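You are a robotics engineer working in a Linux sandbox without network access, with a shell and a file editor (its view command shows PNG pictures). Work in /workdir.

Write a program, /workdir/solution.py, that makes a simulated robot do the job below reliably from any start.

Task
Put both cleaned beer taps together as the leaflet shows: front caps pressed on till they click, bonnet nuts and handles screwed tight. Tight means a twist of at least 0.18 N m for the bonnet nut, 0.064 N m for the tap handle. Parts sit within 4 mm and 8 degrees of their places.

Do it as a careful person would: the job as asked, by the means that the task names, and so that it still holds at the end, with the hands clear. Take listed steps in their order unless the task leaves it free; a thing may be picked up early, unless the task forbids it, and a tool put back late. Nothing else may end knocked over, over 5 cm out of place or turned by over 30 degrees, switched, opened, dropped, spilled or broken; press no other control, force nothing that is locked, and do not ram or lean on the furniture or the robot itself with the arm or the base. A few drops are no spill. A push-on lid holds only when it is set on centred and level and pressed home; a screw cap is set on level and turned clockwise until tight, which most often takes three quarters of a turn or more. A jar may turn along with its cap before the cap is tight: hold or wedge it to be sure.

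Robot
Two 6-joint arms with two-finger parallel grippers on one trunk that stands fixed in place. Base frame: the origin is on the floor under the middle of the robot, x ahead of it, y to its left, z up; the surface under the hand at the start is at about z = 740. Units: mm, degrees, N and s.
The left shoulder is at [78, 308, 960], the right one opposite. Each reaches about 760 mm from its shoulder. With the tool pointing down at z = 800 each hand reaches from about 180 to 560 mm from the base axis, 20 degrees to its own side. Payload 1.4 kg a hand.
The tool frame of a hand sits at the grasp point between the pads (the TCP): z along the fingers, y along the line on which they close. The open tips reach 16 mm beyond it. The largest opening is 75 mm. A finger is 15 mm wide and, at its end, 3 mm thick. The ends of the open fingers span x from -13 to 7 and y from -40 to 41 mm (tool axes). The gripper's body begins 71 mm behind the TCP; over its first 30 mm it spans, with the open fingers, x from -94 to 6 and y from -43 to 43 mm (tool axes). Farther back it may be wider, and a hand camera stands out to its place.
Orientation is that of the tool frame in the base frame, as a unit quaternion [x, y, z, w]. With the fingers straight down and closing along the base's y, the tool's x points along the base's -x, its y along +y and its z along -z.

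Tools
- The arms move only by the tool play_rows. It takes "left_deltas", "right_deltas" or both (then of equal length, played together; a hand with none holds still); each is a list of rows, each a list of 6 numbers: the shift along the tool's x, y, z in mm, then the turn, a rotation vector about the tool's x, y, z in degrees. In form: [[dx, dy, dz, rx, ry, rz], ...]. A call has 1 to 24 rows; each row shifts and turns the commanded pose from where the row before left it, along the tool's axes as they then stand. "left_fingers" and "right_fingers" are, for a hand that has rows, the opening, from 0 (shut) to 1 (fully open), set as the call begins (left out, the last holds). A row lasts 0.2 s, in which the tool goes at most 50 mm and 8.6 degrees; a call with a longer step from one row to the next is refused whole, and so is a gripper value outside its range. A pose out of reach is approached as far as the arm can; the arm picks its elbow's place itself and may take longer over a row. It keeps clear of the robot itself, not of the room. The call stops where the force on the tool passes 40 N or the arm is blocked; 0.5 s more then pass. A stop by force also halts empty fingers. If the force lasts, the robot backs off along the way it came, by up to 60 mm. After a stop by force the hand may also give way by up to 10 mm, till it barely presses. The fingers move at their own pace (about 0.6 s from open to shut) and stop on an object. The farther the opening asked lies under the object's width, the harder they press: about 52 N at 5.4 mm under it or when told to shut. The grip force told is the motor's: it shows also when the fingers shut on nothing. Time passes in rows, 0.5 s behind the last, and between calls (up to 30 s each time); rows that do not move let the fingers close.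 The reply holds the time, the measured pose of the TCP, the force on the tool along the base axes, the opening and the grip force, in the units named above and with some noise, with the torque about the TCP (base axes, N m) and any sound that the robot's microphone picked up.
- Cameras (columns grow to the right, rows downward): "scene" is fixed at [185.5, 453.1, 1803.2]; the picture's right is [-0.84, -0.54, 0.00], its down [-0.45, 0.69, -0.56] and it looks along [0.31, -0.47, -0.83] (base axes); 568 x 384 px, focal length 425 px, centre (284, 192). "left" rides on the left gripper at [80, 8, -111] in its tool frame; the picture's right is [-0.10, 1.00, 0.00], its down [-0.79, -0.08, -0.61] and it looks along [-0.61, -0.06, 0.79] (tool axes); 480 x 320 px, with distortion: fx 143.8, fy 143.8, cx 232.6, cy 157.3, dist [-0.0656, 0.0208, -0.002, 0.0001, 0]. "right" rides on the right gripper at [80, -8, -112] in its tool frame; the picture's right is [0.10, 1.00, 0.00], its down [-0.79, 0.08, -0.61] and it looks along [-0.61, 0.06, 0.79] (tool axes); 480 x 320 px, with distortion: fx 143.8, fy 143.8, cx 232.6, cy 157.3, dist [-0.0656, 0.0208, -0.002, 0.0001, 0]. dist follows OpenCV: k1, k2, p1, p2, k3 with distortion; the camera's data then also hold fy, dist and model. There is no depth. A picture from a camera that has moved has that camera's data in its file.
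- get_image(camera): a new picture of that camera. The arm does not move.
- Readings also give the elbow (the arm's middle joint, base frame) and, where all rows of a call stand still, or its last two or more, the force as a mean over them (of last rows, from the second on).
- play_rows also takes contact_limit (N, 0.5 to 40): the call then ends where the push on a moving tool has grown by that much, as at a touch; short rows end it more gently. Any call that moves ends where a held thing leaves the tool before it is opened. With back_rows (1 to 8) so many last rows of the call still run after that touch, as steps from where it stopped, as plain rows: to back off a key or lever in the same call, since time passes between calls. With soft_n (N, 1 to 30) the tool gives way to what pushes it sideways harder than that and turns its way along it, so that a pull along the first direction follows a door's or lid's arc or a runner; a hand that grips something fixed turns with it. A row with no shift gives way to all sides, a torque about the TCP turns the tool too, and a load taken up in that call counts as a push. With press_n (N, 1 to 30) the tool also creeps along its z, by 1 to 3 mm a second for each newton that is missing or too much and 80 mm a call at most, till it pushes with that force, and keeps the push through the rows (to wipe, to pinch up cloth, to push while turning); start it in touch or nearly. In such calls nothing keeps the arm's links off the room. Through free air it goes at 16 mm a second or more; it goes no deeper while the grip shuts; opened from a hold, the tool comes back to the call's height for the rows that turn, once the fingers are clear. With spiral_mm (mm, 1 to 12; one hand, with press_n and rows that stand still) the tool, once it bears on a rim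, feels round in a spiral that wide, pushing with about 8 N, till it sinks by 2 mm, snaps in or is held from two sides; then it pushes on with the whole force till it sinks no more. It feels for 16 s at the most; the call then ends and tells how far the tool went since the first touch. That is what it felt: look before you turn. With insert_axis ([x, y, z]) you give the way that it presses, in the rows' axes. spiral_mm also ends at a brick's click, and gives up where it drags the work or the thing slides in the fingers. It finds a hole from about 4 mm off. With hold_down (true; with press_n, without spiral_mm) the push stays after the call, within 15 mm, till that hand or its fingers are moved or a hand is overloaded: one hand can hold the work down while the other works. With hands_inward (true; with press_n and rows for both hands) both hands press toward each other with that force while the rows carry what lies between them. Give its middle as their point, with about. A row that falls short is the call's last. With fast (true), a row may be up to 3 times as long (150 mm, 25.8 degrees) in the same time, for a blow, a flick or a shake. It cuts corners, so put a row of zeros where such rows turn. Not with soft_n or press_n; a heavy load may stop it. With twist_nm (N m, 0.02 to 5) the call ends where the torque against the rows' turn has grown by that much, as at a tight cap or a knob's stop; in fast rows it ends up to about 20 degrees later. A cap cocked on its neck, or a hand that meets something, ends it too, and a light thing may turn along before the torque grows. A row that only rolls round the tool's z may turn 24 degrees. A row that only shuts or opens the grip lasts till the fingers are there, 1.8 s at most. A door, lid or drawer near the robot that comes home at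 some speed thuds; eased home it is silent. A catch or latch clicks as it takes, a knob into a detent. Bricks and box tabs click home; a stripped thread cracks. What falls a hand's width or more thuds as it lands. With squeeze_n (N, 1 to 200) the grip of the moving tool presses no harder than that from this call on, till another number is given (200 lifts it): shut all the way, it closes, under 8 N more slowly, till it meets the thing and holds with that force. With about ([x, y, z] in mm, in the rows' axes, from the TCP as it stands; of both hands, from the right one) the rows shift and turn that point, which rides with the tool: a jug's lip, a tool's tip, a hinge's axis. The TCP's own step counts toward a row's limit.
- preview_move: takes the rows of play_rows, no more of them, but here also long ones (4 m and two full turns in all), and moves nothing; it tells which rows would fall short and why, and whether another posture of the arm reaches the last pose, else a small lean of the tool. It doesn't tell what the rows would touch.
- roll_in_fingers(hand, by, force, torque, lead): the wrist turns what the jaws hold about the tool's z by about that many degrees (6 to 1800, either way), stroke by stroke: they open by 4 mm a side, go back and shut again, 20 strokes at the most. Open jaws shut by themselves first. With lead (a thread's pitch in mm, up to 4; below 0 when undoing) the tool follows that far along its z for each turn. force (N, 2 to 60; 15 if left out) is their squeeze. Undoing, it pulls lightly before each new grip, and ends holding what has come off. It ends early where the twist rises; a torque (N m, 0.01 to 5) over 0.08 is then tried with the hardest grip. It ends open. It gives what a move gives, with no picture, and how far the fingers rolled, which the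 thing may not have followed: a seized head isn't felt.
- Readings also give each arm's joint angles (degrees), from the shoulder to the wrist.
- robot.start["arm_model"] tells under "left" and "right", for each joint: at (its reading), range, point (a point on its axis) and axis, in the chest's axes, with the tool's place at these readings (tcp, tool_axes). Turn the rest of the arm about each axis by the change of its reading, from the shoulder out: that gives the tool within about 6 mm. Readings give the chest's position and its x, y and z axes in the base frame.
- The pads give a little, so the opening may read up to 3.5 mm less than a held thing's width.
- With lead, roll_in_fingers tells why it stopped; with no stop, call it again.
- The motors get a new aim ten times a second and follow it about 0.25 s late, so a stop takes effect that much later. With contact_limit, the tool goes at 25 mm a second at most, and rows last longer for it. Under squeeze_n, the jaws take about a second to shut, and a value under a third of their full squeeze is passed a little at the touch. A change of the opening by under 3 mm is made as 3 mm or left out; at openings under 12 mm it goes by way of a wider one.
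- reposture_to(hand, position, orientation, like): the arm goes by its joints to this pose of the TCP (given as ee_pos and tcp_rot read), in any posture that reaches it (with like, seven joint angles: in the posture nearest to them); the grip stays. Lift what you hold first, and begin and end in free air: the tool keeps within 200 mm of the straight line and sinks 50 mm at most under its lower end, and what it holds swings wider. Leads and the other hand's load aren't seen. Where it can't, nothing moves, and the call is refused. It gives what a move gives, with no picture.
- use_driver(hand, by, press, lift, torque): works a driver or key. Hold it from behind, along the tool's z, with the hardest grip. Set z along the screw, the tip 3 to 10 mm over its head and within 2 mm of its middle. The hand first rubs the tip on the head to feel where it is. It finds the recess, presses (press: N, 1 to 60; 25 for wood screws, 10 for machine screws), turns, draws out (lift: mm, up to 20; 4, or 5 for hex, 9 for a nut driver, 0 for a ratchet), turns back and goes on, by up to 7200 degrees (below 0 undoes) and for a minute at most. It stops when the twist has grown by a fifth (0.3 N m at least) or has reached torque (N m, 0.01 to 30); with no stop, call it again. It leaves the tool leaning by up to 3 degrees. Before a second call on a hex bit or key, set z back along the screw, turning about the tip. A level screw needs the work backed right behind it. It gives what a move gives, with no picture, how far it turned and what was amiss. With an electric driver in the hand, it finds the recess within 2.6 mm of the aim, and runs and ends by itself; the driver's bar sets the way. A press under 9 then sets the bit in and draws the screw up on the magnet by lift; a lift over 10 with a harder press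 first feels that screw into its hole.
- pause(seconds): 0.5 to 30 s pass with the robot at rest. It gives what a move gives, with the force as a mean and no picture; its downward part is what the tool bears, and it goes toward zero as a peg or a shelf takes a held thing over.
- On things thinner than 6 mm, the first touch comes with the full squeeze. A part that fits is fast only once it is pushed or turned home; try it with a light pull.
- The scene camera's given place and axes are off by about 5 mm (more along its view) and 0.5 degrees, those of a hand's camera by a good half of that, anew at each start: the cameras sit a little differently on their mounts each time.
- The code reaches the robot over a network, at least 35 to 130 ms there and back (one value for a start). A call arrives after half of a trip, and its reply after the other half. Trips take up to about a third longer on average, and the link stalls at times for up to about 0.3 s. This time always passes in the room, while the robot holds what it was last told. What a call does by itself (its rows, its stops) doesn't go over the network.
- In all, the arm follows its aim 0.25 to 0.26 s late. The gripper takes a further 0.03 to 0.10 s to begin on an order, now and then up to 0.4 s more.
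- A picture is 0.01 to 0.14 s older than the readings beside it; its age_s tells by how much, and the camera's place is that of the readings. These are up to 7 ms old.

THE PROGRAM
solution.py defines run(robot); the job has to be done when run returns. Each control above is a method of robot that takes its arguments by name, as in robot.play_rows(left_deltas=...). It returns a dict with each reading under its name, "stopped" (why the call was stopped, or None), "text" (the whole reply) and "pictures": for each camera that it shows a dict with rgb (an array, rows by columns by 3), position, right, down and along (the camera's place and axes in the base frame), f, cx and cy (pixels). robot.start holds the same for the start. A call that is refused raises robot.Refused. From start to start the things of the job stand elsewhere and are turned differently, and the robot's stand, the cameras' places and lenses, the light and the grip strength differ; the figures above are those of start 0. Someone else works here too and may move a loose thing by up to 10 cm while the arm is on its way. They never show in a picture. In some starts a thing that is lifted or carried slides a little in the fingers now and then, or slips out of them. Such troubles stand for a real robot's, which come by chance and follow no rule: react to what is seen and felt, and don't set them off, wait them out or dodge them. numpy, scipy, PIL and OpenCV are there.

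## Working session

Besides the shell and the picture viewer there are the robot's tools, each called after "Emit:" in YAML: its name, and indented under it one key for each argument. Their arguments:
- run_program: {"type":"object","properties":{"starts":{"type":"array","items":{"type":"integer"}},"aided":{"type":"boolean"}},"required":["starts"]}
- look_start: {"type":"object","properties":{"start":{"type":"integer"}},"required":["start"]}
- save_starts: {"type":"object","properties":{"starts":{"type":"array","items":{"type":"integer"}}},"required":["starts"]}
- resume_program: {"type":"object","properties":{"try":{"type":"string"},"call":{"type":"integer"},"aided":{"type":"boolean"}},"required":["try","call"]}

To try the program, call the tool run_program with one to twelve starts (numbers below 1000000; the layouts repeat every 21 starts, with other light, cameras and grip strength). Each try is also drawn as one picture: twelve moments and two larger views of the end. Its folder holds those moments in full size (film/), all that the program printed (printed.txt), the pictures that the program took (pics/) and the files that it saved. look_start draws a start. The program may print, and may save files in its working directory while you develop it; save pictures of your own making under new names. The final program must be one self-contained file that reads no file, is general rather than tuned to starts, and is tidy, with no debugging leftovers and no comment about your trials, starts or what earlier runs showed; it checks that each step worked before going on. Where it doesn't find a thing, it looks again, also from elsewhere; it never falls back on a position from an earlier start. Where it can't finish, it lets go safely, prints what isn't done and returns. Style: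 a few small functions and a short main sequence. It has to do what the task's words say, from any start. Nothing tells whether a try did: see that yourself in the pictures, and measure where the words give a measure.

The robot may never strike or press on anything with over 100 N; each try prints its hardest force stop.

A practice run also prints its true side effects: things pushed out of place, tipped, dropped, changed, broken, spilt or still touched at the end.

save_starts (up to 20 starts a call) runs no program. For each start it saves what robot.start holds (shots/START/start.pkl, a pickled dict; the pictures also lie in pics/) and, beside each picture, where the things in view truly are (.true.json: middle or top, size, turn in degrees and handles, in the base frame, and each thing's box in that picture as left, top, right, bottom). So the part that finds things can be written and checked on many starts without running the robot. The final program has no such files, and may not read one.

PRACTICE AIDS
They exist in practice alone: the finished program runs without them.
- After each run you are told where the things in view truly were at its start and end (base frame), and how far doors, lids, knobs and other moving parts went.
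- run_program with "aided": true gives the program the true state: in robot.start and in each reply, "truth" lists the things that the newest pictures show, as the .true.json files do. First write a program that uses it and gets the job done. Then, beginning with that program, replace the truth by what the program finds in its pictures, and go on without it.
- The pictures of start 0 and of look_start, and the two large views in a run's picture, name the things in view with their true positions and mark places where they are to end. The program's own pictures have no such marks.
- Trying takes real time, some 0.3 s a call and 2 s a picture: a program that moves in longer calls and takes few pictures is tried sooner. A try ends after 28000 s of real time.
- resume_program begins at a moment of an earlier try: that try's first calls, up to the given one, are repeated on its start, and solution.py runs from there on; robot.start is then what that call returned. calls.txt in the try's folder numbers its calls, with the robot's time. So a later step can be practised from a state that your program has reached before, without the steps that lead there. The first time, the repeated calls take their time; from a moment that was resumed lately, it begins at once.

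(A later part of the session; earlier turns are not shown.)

```bash
cd /workdir; cat src/vision.py; cat t71.py; cat src/e15.py
```

```text
# ---------------------------------------------------------------- shapes, and matching them to pictures

ANY, NOT_GREEN, BRIGHT, DARK = vec(0, 0, 0), vec(1.5, -3, 1.5), vec(.4, .2, .4), vec(-.3, -.4, -.3)


def edge(a, b, n1=X, n2=-X, cue=ANY, trust=1.):
    """Marks along the edge from a to b between faces with the normals n1 and n2; without those, a bare line."""
    a, b = np.array(a, float), np.array(b, float)
    n = int(norm(b - a) / 1.2) + 1
    return np.c_[a + (b - a) * (np.arange(n)[:, None] + .5) / n, np.tile(np.r_[(b - a) / n, n1, n2, cue, trust], (n, 1))]


class Solid:
    """Convex solid. cue: colour weights that are higher inside its outline than outside; trust: weight of its edges."""

    def __init__(self, corners, cue=ANY, trust=1.):
        self.corners, self.cue, self.trust = np.array(corners, float), cue, trust
        hull = ConvexHull(self.corners)
        self.planes = np.unique(hull.equations.round(5), axis=0)
        marks = []
        for i, j in zip(*np.nonzero(hull.neighbors > np.arange(len(hull.neighbors))[:, None])):
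            a, b = hull.points[np.delete(hull.simplices[i], j)]
            n1, n2 = hull.equations[[i, hull.neighbors[i, j]], :3]
            if n1 @ n2 < .9999:
                marks.append(edge(a, b, n1, n2, cue, trust))
        self.marks = np.vstack(marks)


def box(x, y, z, *look):
    return Solid(list(itertools.product(x, y, z)), *look)


def rod(a, b, radii, *look, sides=20):
    """Cylinder or cone from a to b."""
    a, b = np.array(a, float), np.array(b, float)
    u, v = np.linalg.svd([b - a])[2][1:]
    ring = np.array([u * np.cos(t) + v * np.sin(t) for t in np.arange(sides) * 2 * np.pi / sides])
    radii = np.broadcast_to(radii, 2)
    return Solid(np.vstack([a + radii[0] * ring, b + radii[1] * ring]), *look)


class Shape:
    """Rigid set of solids and bare lines."""

    def __init__(self, solids, lines=()):
        self.solids = solids
        self.marks = np.vstack([np.zeros((0, 16))] + [s.marks for s in solids if s.trust] + list(lines))
        self.balls = np.reshape([np.r_[s.corners.mean(0), norm(s.corners - s.corners.mean(0)).max()] for s in solids], (-1, 4))

    def hides(self, eye, points, margin):
        """Which points lie behind a solid grown by margin."""
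        hidden = np.zeros(len(points), bool)
        rays, centres = unit(points - eye), self.balls[:, :3] - eye
        near = (centres ** 2).sum(1) - np.maximum(rays @ centres.T, 0) ** 2 < (self.balls[:, 3] + 2 * abs(margin)) ** 2
        for i in np.flatnonzero(near.any(0)):
            planes, chosen = self.solids[i].planes, near[:, i]
            a = (planes[:, :3] @ eye + planes[:, 3] - margin)[:, None]
            b = planes[:, :3] @ points[chosen].T + planes[:, 3:] - margin
            t = a / (a - b + 1e-9)
            enter = np.where(a > 0, np.where(b < 0, t, 2), 0).max(0)
            hidden[chosen] |= enter < np.where((a < 0) & (b > 0), t, 1).min(0)
        return hidden

    def gaps(self, points, most):
        """Distance of each point from the solids, told up to most."""
        gaps = np.full(len(points), float(most))
        near = cdist(self.balls[:, :3], points) < self.balls[:, 3:] + most
        for i in np.flatnonzero(near.any(1)):
            planes, chosen = self.solids[i].planes, near[i]
            gaps[chosen] = np.minimum(gaps[chosen], (planes[:, :3] @ points[chosen].T + planes[:, 3:]).max(0))
        return gaps


class Picture:
    """A picture with its camera's pose; screens lists the (shape, pose, margin) that block parts of the view."""

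    def __init__(self, shot):
        self.rgb = shot["rgb"].astype(np.float32)
        self.pose = frame(shot["position"], Rotation.from_matrix(np.transpose([shot["right"], shot["down"], shot["along"]])).as_matrix())
        self.f, self.centre = shot["f"], vec(shot["cx"], shot["cy"])
        self.dist = np.array(shot.get("dist", np.zeros(5)), float)
        self.screens = []

    @property
    def eye(self):
        return self.pose[:3, 3]

    def pixels(self, points):
        """Where the points show; far outside for those that the lens cannot see."""
        c = (points - self.eye) @ self.pose[:3, :3]
        depth = np.maximum(c[..., 2], np.hypot(c[..., 0], c[..., 1]) / 2.6)
        x, y = c[..., 0] / depth, c[..., 1] / depth
        k1, k2, p1, p2, k3 = self.dist
        r2 = x * x + y * y
        g = 1 + r2 * (k1 + r2 * (k2 + r2 * k3))
        return self.centre + self.f * np.stack([x * g + 2 * p1 * x * y + p2 * (r2 + 2 * x * x),
                                                y * g + p1 * (r2 + 2 * y * y) + 2 * p2 * x * y], -1)

    def inside(self, uv, border=3):
        return ((uv > border) & (uv < vec(*self.rgb.shape[1::-1]) - 1 - border)).all(-1)

    def screened(self, points):
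        hidden = np.zeros(len(points), bool)
        for shape, pose, margin in self.screens:
            hidden |= shape.hides(local(pose, self.eye), local(pose, points), margin)
        return hidden

    def toward(self, point, radius):
        """The picture with only those screens that matter near this point."""
        view = copy.copy(self)
        view.screens = [(shape, pose, margin) for shape, pose, margin in self.screens
                        if shape.hides(local(pose, self.eye), local(pose, [point]), radius)[0]]
        return view

    def colours(self, uv):
        flat = uv.reshape(len(uv), -1, 2).astype(np.float32)
        return cv2.remap(self.rgb, flat, None, cv2.INTER_CUBIC, borderMode=cv2.BORDER_REPLICATE).reshape(uv.shape[:-1] + (3,))

    def outline(self, shape, pose, most):
        """Visible edge points of a shape: places, pixels, outward normals in the picture, cues and trusts."""
        eye, m = local(pose, self.eye), shape.marks
        sight = unit(eye - m[:, :3])
        facing = np.c_[(sight * m[:, 6:9]).sum(1), (sight * m[:, 9:12]).sum(1)]
        rim = facing[:, 0] * facing[:, 1] < 0
        keep = rim | ((facing.min(1) > 0) & ((m[:, 6:9] * m[:, 9:12]).sum(1) < .8))
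        m, rim = m[keep], rim[keep]
        points = apply(pose, m[:, :3])
        uv = self.pixels(points)
        along = self.pixels(apply(pose, m[:, :3] + m[:, 3:6] * .1)) - uv
        length = norm(along) * 10 * self.inside(uv)
        spacing = max(1.5, length.sum() / most)
        i = np.flatnonzero(np.diff(np.cumsum(length) // spacing, prepend=0))
        i = i[~(shape.hides(eye, m[i, :3], -.1) | self.screened(points[i]))]
        normals = unit(along[i])[:, ::-1] * (1, -1)
        outward = self.pixels(apply(pose, m[i, :3] + .1 * (m[i, 6:9] + m[i, 9:12]))) - uv[i]
        normals *= np.where((outward * normals).sum(1) < 0, -1, 1)[:, None]
        return points[i], uv[i], normals, m[i, 12:15] * rim[i, None], m[i, 15] * np.where(rim[i], 1, .6) * spacing / 1.5

    def edges_across(self, uv, normals, cues, reach):
        """Offsets and strengths of the clearest edges on each normal."""
        s = np.arange(-reach - 2, reach + 2.01, .5)
        sideways = normals[:, None, None, ::-1] * (1, -1) * vec(-1, 0, 1)[:, None]
        strip = self.colours(uv[:, None, None] + s[:, None, None] * normals[:, None, None] + sideways)
        profile = strip.mean(2)
        slope = gaussian_filter1d(profile, 1.1, axis=1, order=1) * 2
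        size = np.where(cues.any(1)[:, None], -(slope * cues[:, None]).sum(2), norm(slope) / 1.7)
        askew = (norm(strip[:, :, 2] - strip[:, :, 0]) / 2 / (norm(slope) + 3)) ** 2
        contrast = np.maximum(size - 1.5, 0) / (profile.mean(2) + 40)
        a, b, c = size[:, :-2], size[:, 1:-1], size[:, 2:]
        strength = (contrast / (contrast + .05) * np.exp(-askew / .3))[:, 1:-1] * ((b > a) & (b >= c))
        offset = s[1:-1] + .25 * (a - c) / np.minimum(a - 2 * b + c, -1e-6)
        best = np.argsort(-strength, 1)[:, :2 + int(reach / 4)]
        return np.take_along_axis(offset, best, 1), np.take_along_axis(strength, best, 1)


def align(A, offsets, strengths, trust, seeds, widths):
    """Climbs from each seed x to where the shifts A x meet edges; gives the best x, its score and the edges' weights."""
    x = seeds
    squares = (A[:, :, None] * A[:, None]).reshape(len(A), -1)
    for width in widths:
        miss = offsets - (x @ A.T)[..., None]
        pull = strengths * np.exp(-.5 * np.minimum((miss / width) ** 2, 50))
        total = pull.sum(2) + .15
        weight = (1 - .15 / total) * trust
        score = np.log(total / .15) @ trust - (x ** 2).sum(1) / 2
        H = (weight @ squares).reshape(len(x), x.shape[1], -1) / width ** 2 + np.eye(x.shape[1])
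        g = ((pull * miss).sum(2) / total * trust) @ A / width ** 2 - x
        x = x + np.linalg.solve(H, g[..., None])[..., 0]
    best = score.argmax()
    return x[best], score[best], weight[best]


class Match:
    """Pose of a shape from its edges in pictures. The columns of freedom are the steps by which it may be off."""

    def __init__(self, pictures, shape, pose, freedom, pivot=None, most=700, limits=(24, 5, 1.5)):
        self.pose, self.step, self.support, self.seen, self.score = pose, np.zeros(6), 0, 0, 0
        self.information = np.zeros((6, 6))
        pivot = pose[:3, 3] if pivot is None else pivot
        x = np.zeros(freedom.shape[1])
        for limit in limits:
            views = [(p,) + p.outline(shape, self.pose, most / len(pictures) * (.6 if limit > 5 else 1)) for p in pictures]
            views = [v for v in views if len(v[1])]
            if not views:
                return
            J = np.vstack([self.shifts(p, points, uv, normals, pivot + self.step[:3]) for p, points, uv, normals, *_ in views])
            A = J @ freedom
            spread = np.percentile(norm(A), 80)
            reach = np.clip(np.ceil(3 * spread), 1.5, limit)
            offsets, strengths = map(np.vstack, zip(*[p.edges_across(uv, normals, cues, reach) for p, _, uv, normals, cues, _ in views]))
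            trust = np.concatenate([v[-1] for v in views])
            self.seen = trust.sum()
            trust = trust * min(.5, 100 / trust.sum())
            seeds = x + RANDOM.normal(size=(1 + int(8 * reach) * (limit > 5), len(x))) * 1.2
            seeds[0] = x
            widths = np.r_[np.geomspace(max(reach / 4, .6), .6, 8), .5, .5]
            x, self.score, weight = align(A, offsets + (A @ x)[:, None], strengths, trust, seeds, widths)
            self.step = freedom @ x
            self.pose = nudged(pose, self.step, pivot)
        self.information = J.T @ (J * weight[:, None]) / .5 ** 2
        self.support = weight.sum() / trust.sum()
        self.views, self.weight = views, weight / trust

    @staticmethod
    def shifts(picture, points, uv, normals, pivot):
        """How far each edge point moves along its normal for a unit step of the shape."""
        slope = ((picture.pixels(points + .05 * np.eye(3)[:, None]) - uv) * normals).sum(2).T / .05
        return np.c_[slope, np.radians(np.cross(points - pivot, slope))]


"""t71.py i n RUN..: first survey of each try, again"""
from dev import *
use('base','vision','models','arm','move','find')
KINDS = {'valve piston': PISTON, 'front cap': CAP, 'ball lever': LEVER, 'ball washer': WASHER, 'bonnet nut': NUT, 'brass collar': COLLAR, 'tap handle': HANDLE, 'beer badge': BEER, 'water badge': WATER}
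for d in sorted(sum([glob.glob(f'runs/{a}_*') for a in sys.argv[3:]],[]))[int(sys.argv[1])::int(sys.argv[2])]:
    run=d[5:];D=load(run);end=int(next(l for l in open(d+'/dev.txt') if ' survey ' in l).split()[0]);P=[pic(run,n) for n in looks(run,0,end)];T={}
    for p in P:
        p.screens=p.screens[:2]
        for t in p.truth or []:
            if t['name'] in KINDS: T[t['name'],tuple(np.round(t['centre'],-1))]=(KINDS[t['name']],t['centre']-D['O'])
    t=time.time();M,parts=find_parts(P,[]);out=[run,f'{time.time()-t:.0f}s',len(T),len(parts)];used=[]
    for k,c in T.values():
        n=min(parts,key=lambda p:norm(p.place-c));e=norm(n.place-c)
        if e>8: out.append(f'MISSED {k.name} {c.round()}');continue
        used.append(n)
        if n.kind is not k or e>4.5 or n.support<.42: out.append(f'{k.name}>{n.kind.name} d{e:.1f} s{n.support:.2f}')
    print(*out,*[f'F {p.kind.name}{p.place.round()}{p.support:.2f}' for p in parts if p not in used],flush=True)

_put_on = put_on
def put_on(bench, seat):
    if 'drops' not in vars(REC):
        k = int(abs(REC.start['left_ee_pos'][0]) * 10) % 3
        REC.drops = [[(PISTON, RIGHT), (WATER, RIGHT)], [(LEVER, RIGHT), (BEER, LEFT)], [(PISTON, RIGHT), (LEVER, RIGHT)]][k]
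    if (seat.kind, seat.side) in REC.drops:
        arm = fetch(bench, seat); REC.drops.remove((seat.kind, seat.side)); part = arm.held
        T = placing_held(bench, arm, seat)[1] @ seat.offer(inv(part.in_hand), -seat.lift)
        bench.route(arm, shifted(nudged(arm.pose, step_to(arm.pose, T) * np.random.uniform(.3, .6)), vec(-30, 0, 20)))
        say('DROP', seat.name, fmt((arm.pose @ part.in_hand)[:3, 3]))
        arm.fingers(arm.width + 12); arm.line(shifted(arm.pose, vec(-10, 0, 30)), 20)
        raise Trouble('injected')
    _put_on(bench, seat)
```

```bash
cd /workdir; export OMP_NUM_THREADS=1 OPENBLAS_NUM_THREADS=1; cat src/models.py; (python3 t71.py 0 2 033 > /tmp/a0 2>&1 & python3 t71.py 1 2 033 > /tmp/a1 2>&1; wait); cat /tmp/a0 /tmp/a1 | cut -c1-250
```

```text
# ---------------------------------------------------------------- the station, the parts and the gripper
# The station's frame has its origin on the table, midway between the taps' necks; x points away from the robot.

LEFT, RIGHT = 1, -1
TAP_Y, BORE_Z, NECK_TOP, SPIGOT_X = 58, 100.5, 126.5, -29
BAR_TOP, SLOT_X, SLOT_Y = 128, 55.1, 112
TRAY_Y, TRAY_TOP = 300, 10
UNSEEN = (ANY, 0)


def span(middle, half):
    return middle - half, middle + half


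def station_side(side):
    y, tray = side * TAP_Y, side * TRAY_Y
    return [
        box((-175, 54.7), span(tray, 100), (1, TRAY_TOP), NOT_GREEN),
        box(span(-60, 11.9), span(tray + 60, 11.9), (9, 30.3), ANY, .7),
        box(span(12, 9.8), span(tray - 40, 14.8), (9, 28.3), ANY, .7),
        box((-144, -106.5), span(tray + 60, 3.5), (9, 21.5), ANY, .5),
        rod((12, tray + 60, 9), (12, tray + 60, 22), 3.5, *UNSEEN, sides=8),
        box(span(-123, 12), span(tray, 9), (9, 17), *UNSEEN),
        rod((55, side * 100, 5), (55, side * 100, 76), 9, ANY, .3),
        box(span(SLOT_X, 3.5), span(side * SLOT_Y, 7.7), (BAR_TOP - 1, BAR_TOP + .2)),
        rod((35.3, y, BORE_Z), (41, y, BORE_Z), 17.1, ANY, .5),
        rod((-21.3, y, BORE_Z), (36, y, BORE_Z), 13.9),
        rod((SPIGOT_X + 1, y, BORE_Z), (-20, y, BORE_Z), 9.7, ANY, .5),
        rod((SPIGOT_X, y, BORE_Z), (-27, y, BORE_Z), 8.2),
        rod((0, y, BORE_Z), (0, y, NECK_TOP), 12),
        rod((0, y, NECK_TOP - 1), (0, y, NECK_TOP + .2), 9, ANY, .5),
        rod((21.3, y, 90), (4.8, y, 46), 6, ANY, .5),
        box((15, 37), (y + side * 14, y + side * 32), (82, 105), *UNSEEN)]


STATION = Shape([box((-8.6, 91.1), span(0, 140), (1.5, 5.5), ANY, .7), box((40.2, 70), span(0, 134.7), (74.8, BAR_TOP))]
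                + station_side(LEFT) + station_side(RIGHT))


def turned(profile, *look):
    """Convex body of revolution about z, from pairs of a height and a radius."""
    rings = [rod(Z * a, Z * b, (r, s)).corners for (a, r), (b, s) in zip(profile, profile[1:])]
    return Solid(np.unique(np.vstack(rings).round(6), axis=0), *look)


def hole(at, radius):
    return rod(Z * at * .9, Z * (at + np.sign(at) * .2), radius, DARK)


class Kind:
    """A kind of part; it goes on along its -z. It lies at one of the tilts; a round one looks alike all round its z."""

    def __init__(self, name, solids, width, tilts, round=True):
        self.name, self.shape, self.width, self.tilts, self.round = name, Shape(solids), width, tilts, round
        self.like, self.corners = (self,), np.vstack([s.corners for s in solids])
        self.half = self.corners[:, 2].max().round()
        heights = np.linspace(-self.half + width / 4, self.half - width / 4, 5)
        self.balls = np.array([(0, 0, z, min(width * .6, 25)) for z in heights])


BRASS, RED, BLUE, DISC = vec(.9, .1, -1), vec(1, -.5, -.5), vec(-.9, -.3, 1.2), Z * 10.7
PISTON = Kind("piston", [box(span(0, 5.5), span(0, 5.5), (-26, 15), BRASS), rod(Z * 14, Z * 34, 3.5, ANY, .6),
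                         rod(Z * -25.9, Z * -34, (5.3, 1.5), ANY, .5), box(span(0, 5.7), span(0, 2.5), (-7.5, .5), DARK)], 11, [90], False)
CAP = Kind("front cap", [turned([(10, 11), (8, 13.2), (-10, 13.2)]), hole(-10, 10.3)], 26.5, [0, 90, 180])
LEVER = Kind("ball lever", [rod(Z * -6, Z * 34, 3.9), rod(Z * -34, Z * -16, 2.5, ANY, .5),
                            turned([(-11 - 8 * np.cos(a), 8 * np.sin(a)) for a in np.linspace(.35, 2.65, 7)])], 8, [93])
WASHER = Kind("ball washer", [rod(Z * -6, Z * 6, 8), hole(6, 4.4), hole(-6, 4.4)], 16, [0, 90])
NUT = Kind("bonnet nut", [turned([(-11, 16.2), (8.5, 16.2), (11, 14)]), hole(11, 4.6), hole(-11, 12.3)], 32.5, [0, 90, 180])
COLLAR = Kind("brass collar", [rod(Z * -6, Z * 6, 10), hole(6, 4.6), hole(-6, 4.6)], 20, [0, 90])
HANDLE = Kind("tap handle", [turned([(-47, 8), (28, 12.8), (38, 12.5), (44, 9.5), (47, 5)]), hole(-47, 4.3)], 20, [86.5])
BEER, WATER = (Kind(name, [rod(DISC - X * 3, DISC + X * 3, 24.8, hue, sides=32), box(span(0, 2.8), span(0, 7), (-35.5, -12), hue)],
                    49.6, [90], False) for name, hue in (("beer badge", RED), ("water badge", BLUE)))
RINGS = WASHER.like = COLLAR.like = WASHER, COLLAR
CUPS = NUT.like = CAP.like = NUT, CAP
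BADGES = BEER.like = WATER.like = BEER, WATER
KEYED = PISTON, LEVER, *BADGES
STOCK = (PISTON, LEVER, HANDLE, *RINGS, *CUPS) * 2 + BADGES
AHEAD = spin(-Y * 90)
HOLDERS = [(kind, shifted(pose, Y * side * TRAY_Y)) for side, badge in zip((LEFT, RIGHT), BADGES) for kind, pose in (
    (PISTON, frame((-130, 60, 27)) @ AHEAD), (LEVER, frame((-60, 60, 48))), (HANDLE, frame((12, 60, 57))), (badge, frame((12, -40, 47))))]

PAD = vec(1, 0, 9)
FINGER = [(7, 16, 1.5), (-3.5, 16, 1.5), (7, -14, 6.3), (-29, -14, 3), (7, -54, 22.5), (-60, -54, 20)]


@functools.lru_cache(None)
def gripper(opening):
    """What the gripper hides from its own camera."""
    solids = [box((-96, 10), span(0, 46), (-92, -68), *UNSEEN), rod((-44, 0, -220), (-44, 0, -90), 31, *UNSEEN, sides=10),
              box((-96, 10), span(0, opening / 2 + 27), (-74, -52), *UNSEEN)]
    for side, piece in itertools.product((LEFT, RIGHT), (FINGER[:4], FINGER[2:])):
        solids.append(Solid([(x, side * (opening / 2 + y), z) for x, z, thick in piece for y in (0, thick)], *UNSEEN))
    return Shape(solids)


def gripper_edges(side):
    """The edges that the open gripper shows to its own camera; the right one mirrors the left."""
    both = [[(7.6, 36.4, 8.7), (7.6, 39.3, -43.3)], [(-8.9, 36.9, 8.7), (-40.9, 38.4, -29.3)],
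            [(7.6, 38.7, 14.7), (7.6, 43.8, -13.7), (7.6, 60, -53), (7.6, 60.7, -61.3)]]
    lines = both + [np.multiply(line, (1, -1, 1)) for line in both] + [
        [(-38.5, 27.4, -86), (-38.5, 27.4, -108)], [(-35, -26.6, -86), (-35, -26.6, -108)],
        [(3, -56, -66.8), (-29, -56, -66.8)], [(7.1, -2, -74.7), (7.1, -22, -74.7)], [(7.1, 5, -64.6), (7.1, 26, -64.6)]]
    return Shape([], [edge(*np.multiply(ends, (1, side, 1))) for line in lines for ends in zip(line, line[1:])])


@functools.lru_cache(None)
def hand_balls(side, opening):
    """Balls (x, y, z, radius) that cover the hand: fingers, slide, motor, and the camera on its rod."""
    finger = [(x, 1, 15, 1) for x in (6, 1.5, -2.5)] + [(x, 1.5, 8, 2) for x in (5, -1, -8)] + [(x, 2, 0, 3) for x in (4, -5, -14)]
    finger += [(x, 3, -10, 4) for x in (3, -10, -22)] + [(x, 4.5, -22, 6) for x in (2, -15, -31)]
    finger += [(x, 7, -37, 9) for x in (-1, -22, -42)] + [(x, 11, -57, 12) for x in range(-2, -90, -20)]
    balls = [(x, way * (opening / 2 + y), z, r) for x, y, z, r in finger for way in (1, -1)]
    balls += [(x, y, -80, 12) for x in range(-4, -90, -20) for y in (-33, -11, 11, 33) if x in (-4, -84) or abs(y) > 20]
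    balls += [(-44, 0, z, 30) for z in range(-100, -190, -20)] + [(-44, 0, -220, 42)]
    return np.array(balls + [(x, side * 5, -120, 9) for x in range(-5, 70, 16)] + [(86, side * 8, -120, 17)], float)


033_start126 14s 16 16
033_start128 25s 16 16 ball lever>ball lever d0.3 s0.41 front cap>front cap d0.8 s0.41 MISSED front cap [-143. -326.   23.] F front cap[ 58. -97.  16.]0.56
033_start130 29s 16 16
033_start133 14s 16 16
033_start140 15s 16 16
033_start150 15s 16 16
033_start127 26s 16 16 front cap>front cap d2.2 s0.39
033_start129 13s 16 16
033_start131 12s 16 16 ball lever>ball lever d1.3 s0.37
033_start136 23s 16 16 bonnet nut>bonnet nut d1.8 s0.41
033_start143 12s 16 16
033_start151 42s 16 16 MISSED brass collar [139.  28.   6.] front cap>front cap d3.0 s0.40 F ball washer[  52. -322.    4.]0.62
```

```bash
cd /workdir; cat dev.py; for r in 128 130 151 129; do echo == $r; grep -v " look " runs/033_start$r/dev.txt | cut -c1-200 | head -24; done
```

```text
import pickle,numpy as np,cv2,glob,json,sys,time
np.set_printoptions(precision=2,suppress=True,linewidth=200)
def load(run): return pickle.load(open(f'/workdir/runs/{run}/log.pkl','rb'))
def use(*names,g=None):
    g=sys._getframe(1).f_globals if g is None else g
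    for n in names: exec(compile(open(f'/workdir/src/{n}.py').read(),f'src/{n}.py','exec'),g)
def show(pic,items,sc=3,crop=None,flip=True,most=3000):
    """items: (shape,pose[,colour]) outlines over the picture"""
    im=np.clip(pic.rgb[...,::-1],0,255).astype(np.uint8)
    x0,y0,x1,y1=crop or (0,0,im.shape[1],im.shape[0])
    M=np.array([[1/sc,0,x0+.5/sc-.5],[0,1/sc,y0+.5/sc-.5]])
    im=cv2.warpAffine(im,M,(int((x1-x0)*sc),int((y1-y0)*sc)),flags=cv2.INTER_CUBIC|cv2.WARP_INVERSE_MAP)
    for it in items:
        o=pic.outline(it[0],it[1],most)
        for u in (o[1]-(x0,y0)+.5)*sc-.5: cv2.circle(im,tuple(int(round(a*8)) for a in u),3,it[2] if len(it)>2 else (0,0,255),-1,cv2.LINE_AA,3)
    return np.ascontiguousarray(im[::-1,::-1]) if flip else im
def around(pic,p,w,h=None):
    u=pic.pixels(np.array(p,float)).round().astype(int);h=h or w
    return (u[0]-w,u[1]-h,u[0]+w,u[1]+h)
def label(im,t): cv2.putText(im,str(t),(3,14),0,.5,(0,255,255),1); return im
def sheet(ims,cols,out='/workdir/pics/a.png'):
    from mont import mont
    mont(ims,out,1,cols)
def pics(run,tag=None,side=None,g=None):
    g=sys._getframe(1).f_globals if g is None else g
    D=load(run);out=[]
    for n in D['notes']:
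        if n[1]=='pic' and tag in(None,n[3]) and side in(None,n[2]):
            r=D['log'][n[0]-1][2];p=g['Picture'](r['pictures'][n[2]]);p.given=p.pose;p.pose=n[4];p.tool=n[5];p.width=n[6];p.note=n;p.truth=r.get('truth');p.side=n[2];p.tag=n[3];p.run=run
            p.screens=[(g['gripper'](round(p.width)),p.tool,1)];out.append(p)
    return out
def ortho(pic,O,u,v,ur,vr,sc=6,step=10,gain=None):
    """view of plane O+a*u+b*v, a right, b up, with grid"""
    a=ur[0]+(np.arange(int((ur[1]-ur[0])*sc))+.5)/sc;b=vr[1]-(np.arange(int((vr[1]-vr[0])*sc))+.5)/sc
    P=np.array(O,float)+a[None,:,None]*np.array(u,float)+b[:,None,None]*np.array(v,float)
    uv=pic.pixels(P).astype(np.float32)
    im=cv2.remap(pic.rgb[...,::-1],uv,None,cv2.INTER_LANCZOS4)
    im=(np.clip(im/255,0,1)**(gain or .7)*255).astype(np.uint8)
    for A in range(int(np.ceil(ur[0]/step))*step,int(ur[1])+1,step):
        x=int(round((A-ur[0])*sc));cv2.putText(im,str(A),(x-10,im.shape[0]-3),0,.35,(0,255,255),1)
        for B in range(int(np.ceil(vr[0]/step))*step,int(vr[1])+1,step):
            y=int(round((vr[1]-B)*sc));cv2.drawMarker(im,(x,y),(0,0,255),0,5)
    for B in range(int(np.ceil(vr[0]/step))*step,int(vr[1])+1,step):
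        cv2.putText(im,str(B),(1,int((vr[1]-B)*sc)+4),0,.35,(0,255,255),1)
    return im
def allpics(g,runs=('009_start0','009_start2','009_start4','009_start13')):
    return [p for r in runs for p in pics(r,g=g)]
def db(name='db.pkl'):
    g=sys._getframe(1).f_globals;out=[];G={}
    for d in pickle.load(open('/workdir/'+name,'rb')):
        p=g['Picture'].__new__(g['Picture']);p.__dict__.update(d);p.rgb=p.rgb.astype(np.float32)
        w=round(p.width);G[w]=G.get(w) or g['gripper'](w);p.screens=[(G[w],p.tool,3)];out.append(p)
    return out
def best(P,pt,direction,n=3,power=3,pad=25):
    """pictures that see pt from about this direction, near"""
    pt=np.array(pt,float);d=np.array(direction,float);d/=np.linalg.norm(d);sc=[]
    Q=pt+pad*np.array([[0,0,0],[1,0,0],[-1,0,0],[0,1,0],[0,-1,0],[0,0,1],[0,0,-1]])
    for p in P:
        v=p.eye-pt;r=np.linalg.norm(v)
        ok=p.inside(p.pixels(Q)).all() and not p.screened(Q).any()
        sc.append(ok*max(0,v@d/r)**power/r)
    return [P[i] for i in np.argsort(sc)[::-1][:n]]

def things(p,g=None):
    g=sys._getframe(1).f_globals if g is None else g
    K={k.name:k for k in g.values() if type(k).__name__=='Kind'};K['badge']=g['BEER']
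    return [(K[n].shape,T,(0,255,0)) for n,T in p.note[8]]
def survey(run):
    g=sys._getframe(1).f_globals;P=pics(run,g=g)
    for p in P: p.screens.append((g['STATION'],np.eye(4),-1))
    D=load(run);O=D['notes'][0][2];T={}
    for r in [D['start']]+[l[2] for l in D['log']]:
        for t in r.get('truth',[]):
            if t['name'] in g['KINDS']: T[t['name'],tuple(np.round(t['centre'],-1))]=(g['KINDS'][t['name']],g['true_pose'](t,O))
    return P,list(T.values())
def nears(run):
    """[(kind, true pose, pictures)]"""
    g=sys._getframe(1).f_globals;P=pics(run,'near',g=g);D=load(run);O=D['notes'][0][2];out={}
    K={k.name:k for k in g['KINDS'].values()}
    for n,p in zip([n for n in D['notes'] if n[1]=='target'],P):
        p.screens.append((g['STATION'],np.eye(4),-1))
        T=[g['true_pose'](t,O) for t in p.truth if g['KINDS'].get(t['name']) is K[n[2]]]
        T=[t for t in T if np.linalg.norm(t[:3,3]-n[3][:3,3])<5]
        if T: out.setdefault((n[2],tuple(n[3][:3,3])),(K[n[2]],T[0],[]))[2].append(p)
    return list(out.values())
R28=['028_start%d'%s for s in (64,66,67,69,70,71,72,75,78,79,81,82)]
def pic(run,n):
    """picture of call n of a new-style run, placed as it was"""
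    g=sys._getframe(1).f_globals;D=LOGS.get(run) or LOGS.setdefault(run,load(run))
    e=[l for l in D['log'] if l[0]<=n and 'pic' in l[3]][-1];name,pose,tl,w,sup,parts=e[3]['pic'];n0=D['log'][0][0]-1
    F=sorted(glob.glob(f'/workdir/runs/{run}/pics/*.png'),key=lambda f:int(f.split('/')[-1].split('_')[0]));G=[l[0] for l in D['log'] if l[1]=='get_image']
    f=F[G.index(e[0])-len(G)];assert name in f.split('/')[-1],(f,name);s=json.load(open(f[:-3]+'json'));s['rgb']=cv2.imread(f)[...,::-1]
    p=g['Picture'](s);p.pose=pose;p.tool=tl;p.width=w;p.n=e[0];p.truth=e[3].get('truth');K={k.name:k for k in g.values() if type(k).__name__=='Kind'};K['badge']=g['BEER']
    p.parts=[(g['WATER'] if a=='badge' and T[1,3]<0 else K[a],T,at) for a,T,at in parts];p.at=[(k,T) for k,T,at in p.parts if at]
    p.screens=[(g['gripper'](round(w)),tl,1),(g['STATION'],np.eye(4),-1)]+[(k.shape,T,0) for k,T,at in p.parts if not at]
    return p
LOGS={}
def looks(run,a,b):
    D=LOGS.get(run) or LOGS.setdefault(run,load(run));return [l[0] for l in D['log'] if a<=l[0]<=b and 'pic' in l[3]]
== 128
34 55s survey badge[12 260 48]0.66 handle[12 -240 57]0.62 badge[13 -340 48]0.65 piston[-129 -239 28]0.54 piston[-130 359 29]0.59 lever[-60 -240 48]0.41 lever[-60 360 47]0.42 nut[-52 276 22]0.57 nut[-6
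40 97s   inspect ball lever sure [-60.4 -240.4 48.4] [0.01 0.01 1.00] 0.41 T[-60 -240 48]y-90t0
47 114s   inspect front cap sure [-107.5 265.7 24.1] [-0.99 0.12 0.00] 0.50 T[-108 265 23]y-98t90
47 114s cramped front cap[57 -97 17]
47 114s   inspect front cap sure [57.5 -96.7 16.6] [0.69 -0.72 0.03] 0.57 Tbonnet nut[-68 -314 21]y-165t0
47 114s #0 put_on left piston
47 114s Traceback (most recent call last):
  File "solution.py", line 1687, in run
    if not attempt(bench, *steps[0]): print('NOT DONE', steps[0][1].name); say('NOT DONE', REC.trouble); break
           ~~~~~~~^^^^^^^^^^^^^^^^^^
  File "solution.py", line 1541, in attempt
    action(bench, *target)
    ~~~~~~^^^^^^^^^^^^^^^^
  File "solution.py", line 1700, in put_on
    if (seat.kind, seat.side) in REC.drops:
       ^^^^^^^^^^^^^^^^^^^^^^^^^^^^^^^^^^^
TypeError: argument of type 'function' is not iterable

== 130
34 58s survey badge[12 260 48]0.64 piston[-130 -239 28]0.59 badge[12 -340 48]0.60 piston[-130 360 29]0.55 lever[-60 -240 47]0.53 lever[-60 359 48]0.42 handle[-7 -277 23]0.70 nut[-123 251 22]0.52 handl
41 103s   inspect ball lever sure [-59.3 359.7 48.0] [-0.04 0.00 1.00] 0.45 T[-60 360 48]y-90t0
41 103s cramped ball washer[-10 -206 2]
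47 129s   inspect ball washer GONE [-10.4 -206.0 2.5] [-0.02 -1.00 -0.06] 0.57 T[66 -171 6]y29t0
47 129s #0 put_on left piston
47 129s Traceback (most recent call last):
  File "solution.py", line 1687, in run
    if not attempt(bench, *steps[0]): print('NOT DONE', steps[0][1].name); say('NOT DONE', REC.trouble); break
           ~~~~~~~^^^^^^^^^^^^^^^^^^
  File "solution.py", line 1541, in attempt
    action(bench, *target)
    ~~~~~~^^^^^^^^^^^^^^^^
  File "solution.py", line 1700, in put_on
    if (seat.kind, seat.side) in REC.drops:
       ^^^^^^^^^^^^^^^^^^^^^^^^^^^^^^^^^^^
TypeError: argument of type 'function' is not iterable

== 151
34 56s survey badge[12 260 48]0.66 piston[-130 360 28]0.58 piston[-129 -239 28]0.47 badge[13 -340 48]0.63 lever[-60 360 47]0.50 lever[-60 -240 48]0.48 handle[-7 -278 23]0.62 handle[-70 282 23]0.63 nut
34 56s cramped ball washer[52 -322 4]
36 90s   inspect ball washer GONE [51.6 -322.4 3.9] [0.77 -0.01 0.64] 0.62 Tbrass collar[108 -279 6]y78t0
36 90s #0 put_on left piston
36 90s Traceback (most recent call last):
  File "solution.py", line 1687, in run
    if not attempt(bench, *steps[0]): print('NOT DONE', steps[0][1].name); say('NOT DONE', REC.trouble); break
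           ~~~~~~~^^^^^^^^^^^^^^^^^^
  File "solution.py", line 1541, in attempt
    action(bench, *target)
    ~~~~~~^^^^^^^^^^^^^^^^
  File "solution.py", line 1700, in put_on
    if (seat.kind, seat.side) in REC.drops:
       ^^^^^^^^^^^^^^^^^^^^^^^^^^^^^^^^^^^
TypeError: argument of type 'function' is not iterable

== 129
34 56s survey handle[12 -240 58]0.70 badge[12 -340 48]0.66 badge[12 260 48]0.65 piston[-130 -240 28]0.57 piston[-133 360 29]0.57 lever[-60 -240 47]0.49 lever[-59 360 47]0.47 handle[-6 315 22]0.63 nut[
34 56s cramped ball washer[35 86 12]
34 56s   inspect ball washer sure [34.6 85.5 12.0] [-0.00 0.01 1.00] 0.53 T[-89 -62 6]y-149t0
46 99s TROUBLE the fingers missed the part 0.00 [0.0 0.0 0.0]
50 104s cramped ball washer[35 86 12]
50 104s   inspect ball washer sure [34.7 85.8 12.1] [0.00 0.00 1.00] 0.53 T[-89 -62 6]y-149t0
50 104s #0 put_on left piston
50 104s Traceback (most recent call last):
  File "solution.py", line 1687, in run
    if not attempt(bench, *steps[0]): print('NOT DONE', steps[0][1].name); say('NOT DONE', REC.trouble); break
           ~~~~~~~^^^^^^^^^^^^^^^^^^
  File "solution.py", line 1541, in attempt
    action(bench, *target)
    ~~~~~~^^^^^^^^^^^^^^^^
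  File "solution.py", line 1700, in put_on
    if (seat.kind, seat.side) in REC.drops:
       ^^^^^^^^^^^^^^^^^^^^^^^^^^^^^^^^^^^
TypeError: argument of type 'function' is not iterable
```

```bash
cd /workdir; cat src/aid.py | cut -c1-220; cat t29.py; cat v.py; ls runs/033_start129
```

```text
# ================================================================ dev only
import pickle, time, traceback, zlib, base64
KINDS = {'valve piston': PISTON, 'front cap': CAP, 'ball lever': LEVER, 'ball washer': WASHER, 'bonnet nut': NUT, 'brass collar': COLLAR, 'tap handle': HANDLE, 'beer badge': BEER, 'water badge': WATER}
BYNAME = {k.name: k for k in KINDS.values()}
class Cap(Exception): pass
class Rec:
    cap = 2600
    def __init__(s, robot):
        s._r = robot; s.start = robot.start; s.n = 0; s.Refused = robot.Refused; s.log = []; s.lines = []; s.states = {}; s.truth = robot.start.get('truth', []); s.t = 0; s.O = None
    def __getattr__(s, name):
        f = getattr(s._r, name)
        def g(**kw):
            if s.n > s.cap: raise Cap()
            try: r = f(**kw)
            except s.Refused as e: say('REFUSED', name, e); raise
            s.n += 1; s.t = r.get('time_s', s.t); s.truth = r.get('truth', s.truth)
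            s.log.append((s.n, name, kw, {k: v for k, v in r.items() if k != 'pictures'}))
            odd = [l for l in r.get('text', '').splitlines() if not l.startswith(('left', 'right', 'time_s', 'chest'))] if name != 'get_image' else []
            if odd or r.get('stopped'): say('   !', name, r.get('stopped'), *odd)
            return r
        return g
    def save(s):
        pickle.dump(dict(log=s.log, O=s.O, states=s.states, start={k: v for k, v in s.start.items() if k != 'pictures'}), open('log.pkl', 'wb'))
        open('dev.txt', 'w').write('\n'.join(s.lines) + '\n')
def fmt(v, n=1): return '[' + ' '.join(f'{x:.{n}f}' for x in np.ravel(v)) + ']'
def ang(T): return f"y{np.degrees(np.arctan2(T[1,2],T[0,2])):.0f}p{np.degrees(np.arccos(-T[2,2])):.0f}r{np.degrees(np.arcsin(T[2,1])):.0f}{'F' if T[2,0]>0 else ''}"
def say(*a): REC.lines.append(f'{REC.n} {REC.t:.0f}s ' + ' '.join(map(str, a)))
def origin(truth):
    lv = [t['centre'] for t in truth if t['name'] == 'ball lever']
    return np.array([lv[0][0] + 60, lv[0][1] - (360 if lv[0][1] > 0 else -240), 740.]) if lv else None
def tr(P, place=None):
    place = P.place if place is None else place
    T = [t for t in REC.truth if KINDS.get(t['name']) in P.kind.like]
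    if not T or REC.O is None: return '-'
    t = min(T, key=lambda t: norm(t['centre'] - REC.O - place))
    return f"T{'' if KINDS[t['name']] is P.kind else t['name']}{fmt(t['centre'] - REC.O, 0)}y{t['yaw']:.0f}t{t.get('tilt', 0):.0f}"
def wrap(owner, name, after=None, before=None):
    f = owner[name] if isinstance(owner, dict) else getattr(owner, name)
    def g(*a, **k):
        if before: before(*a, **k)
        r = f(*a, **k)
        if after: after(r, *a, **k)
        return r
    owner.__setitem__(name, g) if isinstance(owner, dict) else setattr(owner, name, g)
def state(b, steps):
    idx = lambda p: b.parts.index(p) if p in b.parts else None
    return copy.deepcopy(dict(n=REC.n, O=REC.O, left=len(steps), walls=zlib.compress(np.uint8(b.walls.clip(0, 250)).tobytes()), surveys=b.surveys, stale=b.stale,
        parts=[dict(vars(p), kind=p.kind.name) for p in b.parts], seat=idx(steps[0][1].part) if steps else None,
        arms={s: dict({k: v for k, v in vars(a).items() if k not in ('robot', 'reply')}, chain=vars(a.chain), model={k: v for k, v in vars(a.model).items() if k != 'chain'}, held=idx(a.held)) for s, a in b.arms.items()})
def revive(st, robot):
    def make(c, d, **k):
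        o = c.__new__(c); o.__dict__.update(d, **k); return o
    b = make(Bench, dict(surveys=st['surveys'], stale=st['stale'], walls=np.float32(np.frombuffer(zlib.decompress(st['walls']), np.uint8)).reshape(GRID.shape[:2])))
    b.parts = [make(Part, d, kind=BYNAME[d['kind']]) for d in st['parts']]; b.arms = {}
    for s, d in st['arms'].items():
        chain = make(Chain, d['chain'])
        b.arms[s] = make(Arm, d, robot=robot, chain=chain, model=make(Calibration, d['model'], chain=chain), held=None if d['held'] is None else b.parts[d['held']])
    steps = leaflet()[len(leaflet()) - st['left']:]
    if st['seat'] is not None: steps[0][1].part = b.parts[st['seat']]
    return b, steps
def trace():
    G = globals()
    def pic(p, b, a, *at):
        REC.log[-1][3]['pic'] = (a.name, p.pose, a.pose, a.width, a.model.support, [(q.kind.name, q.pose, q in at) for q in b.parts])
        if a.model.support < .4: say('   unplaced', a.name, f'{a.model.support:.2f}')
    wrap(Bench, 'look', pic)
    wrap(Bench, 'survey', lambda r, b: say('survey', *[f'{p.kind.name.split()[-1]}{fmt(p.place, 0)}{p.support:.2f}' for p in b.parts if not p.fitted]))
    wrap(Bench, 'inspect', lambda r, b, p: say('  inspect', p.kind.name, 'sure' if p.sure else 'GONE', fmt(p.place), fmt(p.pose[:3, 2], 2), f'{p.support:.2f}', tr(p)))
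    wrap(G, 'plan_fetch', lambda r, b, p, s: say('  plan', f'{r.cost:.1f}', r.arm and (r.arm.name + ' ' + f'w{r.grip.hold.width} ' + ('' if norm(r.grip.away - Z * 30) < 1 else fmt(r.grip.away, 0)) + ang(r.pose @ r.grip.t
    wrap(G, 'grasp', lambda r, a, k, sq=200: sq == 200 and say('  grasp', a.width, fmt(apply(a.pose, PAD))))
    wrap(G, 'put_down', lambda r, b, a, spots: say('  put down', ang(a.pose), fmt(REC.part.place, 0), fmt(REC.part.pose[:3, 2])), lambda b, a, spots: setattr(REC, 'part', a.held))
    wrap(G, 'pick', lambda r, b, p, pl: setattr(p, 'g0', p.gripped) or say('  picked', fmt(p.place), tr(p), 'Gerr', fmt(step_to(inv(pl.grip.tool), p.in_hand))))
    def watched(m, b, a):
        p = a.held; old = getattr(p, 'g0', p.gripped); p.g0 = p.gripped
        if old is not p.gripped: say('   SLID', fmt(step_to(old, p.gripped)), fmt(p.place), tr(p))
        T = [t for t in REC.truth if KINDS.get(t['name']) is p.kind]
        if T and REC.O is not None:
            t = min(T, key=lambda t: norm(t['centre'] - REC.O - p.place)); tilt = np.degrees(np.arccos(p.pose[2, 2]))
            e, dt = (t['centre'] - REC.O - p.place) @ a.pose[:3, :3], t.get('tilt', 0) - (abs(tilt - 90) if p.kind is PISTON else tilt)
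            if norm(e) > 3 or abs(dt) > 5: say('   OFF', fmt(e), f'tilt {dt:.0f}', f'{m.support:.2f}')
        REC.watch = f'{m.support:.2f}'
    wrap(Bench, 'watch', watched)
    wrap(G, 'aim', lambda r, b, a, goal, tip: say('  aim', fmt(step_to(goal @ frame(tip), a.held.pose @ frame(tip))), REC.watch, fmt(a.held.place), tr(a.held), ang(a.pose)))
    def inserted(r, b, a, s): say('  in' if r else '  NOT IN', fmt(step_to(s.pose(), a.pose @ a.held.in_hand)[:3]))
    wrap(G, 'insert', inserted)
    wrap(Arm, 'withdraw', None, lambda a: a.held and a.exit and a.held.place[2] > 90 and say('   out from', fmt((a.pose @ a.held.in_hand)[:3, 3])))
    wrap(G, 'check', lambda r, b, a, p, T: say('  check', tr(p), REC.match))
    wrap(G, 'cramped', lambda r, b: r and say('cramped', *[p.kind.name + fmt(p.place, 0) for p in r]))
    wrap(Match, '__init__', lambda r, m, *a, **k: setattr(REC, 'match', f'{m.support:.2f} {fmt(m.step[:3])}'))
    wrap(G, 'plan_strokes', lambda r, *a: say('  strokes', r[0].name, ang(r[1][0]), len(r[1])))
    def ran(r, a, path, relax=True):
        if not relax:
            if 'twist' not in REC.lines[-1]: say('  twist')
            REC.lines[-1] += f" {a.reply[a.name + '_wrist_torque'][2] * 100:.0f}"
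    wrap(Arm, 'run', ran)
    wrap(G, 'push_home', lambda r, b, s: say('  pushed', tr(s.part)))
    wrap(G, 'recover', None, lambda b: say('TROUBLE', REC.trouble, REC.match))
    wrap(Trouble, '__init__', lambda r, t, *a: setattr(REC, 'trouble', a and a[0]))
def begin(robot):
    global REC
    REC = Rec(robot); REC.match = REC.trouble = ''; trace()
    if 'STATES' not in globals():
        REC.O = origin(REC.truth); return Bench(REC), leaflet()
    now = robot.start if 'left_ee_pos' in robot.start else robot.pause(seconds=.5)
    sts = pickle.loads(zlib.decompress(base64.b64decode(STATES)))
    key = min(sts, key=lambda k: sum(norm(d['q'] - np.array(now[d['name'] + '_joint angles'])[JOINTS]) for d in sts[k]['arms'].values()))
    st = sts[key]; REC.n, REC.O = st['n'] + (now is not robot.start), st['O']; print('from', key)
    b, steps = revive(st, REC)
    for a in b.arms.values(): a.read(now)
    return b, steps
def run(robot):
    t = time.time()
    try:
        bench, steps = begin(robot); stop = globals().get('STOP', 99)
        if 'STATES' not in globals(): attempt(bench, make_room)
        while steps and stop:
            REC.states[len(leaflet()) - len(steps)] = state(bench, steps); say(f'#{len(leaflet()) - len(steps)}', steps[0][0].__name__, steps[0][1].name)
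            if not attempt(bench, *steps[0]): print('NOT DONE', steps[0][1].name); say('NOT DONE', REC.trouble); break
            steps.pop(0); stop -= 1
        for arm in sorted(bench.arms.values(), key=lambda arm: not arm.held): attempt(bench, clear_hand, arm)
        say('END')
    except Cap: print('CAP'); say('CAP')
    except Exception: traceback.print_exc(); say(traceback.format_exc())
    REC.save(); print('real', round(time.time() - t), 'cpu', round(time.process_time()))
"""t29.py THRESHOLD L...: planner on true layouts; a trailing r reverses lying handles and caps"""
from dev import *
use('base','vision','models','arm','move','find','bench','plan','job')
import geo,os
from layouts import layout
def fmt(v, n=1): return '[' + ' '.join(f'{x:.{n}f}' for x in np.ravel(v)) + ']'
def ang(T): return f"y{np.degrees(np.arctan2(T[1,2],T[0,2])):.0f}p{np.degrees(np.arccos(-T[2,2])):.0f}r{np.degrees(np.arcsin(T[2,1])):.0f}{'F' if T[2,0]>0 else ''}"
R27=['027_start%d'%s for s in (45,46,49,50,51,53,54,57,58,61)]
KINDS = {'valve piston': PISTON, 'front cap': CAP, 'ball lever': LEVER, 'ball washer': WASHER, 'bonnet nut': NUT, 'brass collar': COLLAR, 'tap handle': HANDLE}
HIDDEN={4:(66,-171),7:(90,234),8:(151,125),11:(10,421),12:(114,354),16:(13,168)}
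Arm.reposture=lambda *a:None
runs={int(r.split('start')[1])%21:r for r in R27+R28}
def walls(L):
    return pickle.load(open(f'cache/{runs.get(L,runs[9])}.pkl','rb'))[0]
def bench_of(L,rev=False):
    class R: start=pickle.load(open(f'shots/{L}/start.pkl','rb'))
    O=geo.off(L)+(555,-100,740);globals()['find_station']=lambda p:frame(O)
    b=Bench(R());b.walls=walls(L);b.parts=[p for p in b.parts if p.kind in(LEVER,)+BADGES]
    for t in layout(L):
        k=KINDS.get(t['name'])
        if k in(None,LEVER): continue
        c=t['centre']-O;yaw=t['yaw']+90;tilt=t['tilt']
        if k is PISTON: tilt=90
        if k is CAP or (k is HANDLE and tilt>45): yaw=(yaw+90)%180-90+180*rev
        if k in RINGS and 10<tilt<80: yaw=t['yaw']
        if k in RINGS and tilt==180: tilt=0
        if tilt==0: yaw=0
        b.parts.append(Part(k,shifted(spin(Z*yaw)@spin(-Y*tilt),c)))
    if L in HIDDEN: b.parts.append(Part(WASHER,frame((*HIDDEN[L],6))))
    for side in(1,-1):
        if not any(p.kind is PISTON and p.place[1]*side>0 for p in b.parts): b.parts.append(Part(*HOLDERS[0 if side>0 else 4]))
    return b
def chain(b,p,seat,first=None):
    o=f'{seat.name} {fmt(p.place,0)} {fmt(p.pose[:3,2])}'
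    for k in range(4):
        plan=first if first and not k else plan_fetch(b,p,seat)
        if plan.arm is None: o+=' NONE';break
        g=plan.grip;T=placing(b,plan.arm,p,g.tool,g.hold.width,plan.target)[1]
        o+=f' | {plan.cost:.0f} {plan.arm.name[0]} g{g.cost:.0f} w{g.hold.width} {"" if norm(g.away-Z*30)<1 else fmt(g.away,0)}{ang(plan.pose@g.tool)}>{ang(T@g.tool)}'
        if plan.target is seat: break
        p.pose=plan.target.pose;o+=f' to {fmt(p.place[:2],0)}{fmt(p.pose[:3,2])}t{plan.target.tilt}'
        if first: break
    return o,k,plan
if __name__=='__main__':
  for A in sys.argv[2:]:
    L=int(A.rstrip('r'));b=bench_of(L,A[-1]=='r');t=time.time();out=[]
    for p in cramped(b):
        seat=Seat(p.kind,1 if p.place[1]>0 else -1);out.append('CRAMPED '+chain(b,p,seat,best_plan(b,p,p.pose,free_spots(b,p,seat.side)))[0])
    for action,seat in leaflet():
        if action is screw:
            a,poses=plan_strokes(b,seat.part,vec(*seat.mouth[:2,3],THREADS[seat.kind][0]))
            seat.part.pose=seat.pose(THREADS[seat.kind][1])
            if len(poses)<13 or sys.argv[1]=='0': out.append(f'screw {seat.name} {a.name} {ang(poses[0])} {len(poses)}')
        if action is push_home: seat.part.pose=seat.pose(27)
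        if action is not put_on: continue
        c=[p for p in b.parts if not p.fitted and p.kind is seat.kind]
        if not c: out.append('missing '+seat.name);seat.part=Part(seat.kind,seat.pose());continue
        p=seat.part=max(c,key=lambda p:seat.side*p.place[1])
        o,k,plan=chain(b,p,seat)
        if k or plan.cost>float(sys.argv[1]): out.append(o)
        p.pose=seat.pose();p.fitted=True
    print(f'L{A} {time.time()-t:.0f}s',*out,sep='\n  ',flush=True)
"""v.py RUN zoom half call call ...: crops round the part looked at"""
from dev import *
use('base','vision','models','arm','move','find')
ims=[];run=sys.argv[1];sc=float(sys.argv[2]);h=int(sys.argv[3])
for n in sys.argv[4:]:
    if '_' in n: run=n;continue
    p=pic(run,int(n.rstrip('o')));c=p.at[0][1][:3,3] if p.at else apply(p.tool,PAD)
    items=([(k.shape,T,(0,255,0)) for k,T in p.at]+[(STATION,np.eye(4))]) if n[-1]=='o' else []
    keep=p.screens;p.screens=p.screens[:1]
    ims.append(label(show(p,items,sc,around(p,c,h) if h else None),f'{run[4:]} {p.n}'))
sheet(ims,max(1,int(1500//ims[0].shape[1])))
calls.txt
dev.txt
film
film.png
log.pkl
pics
printed.txt
solution.py
```

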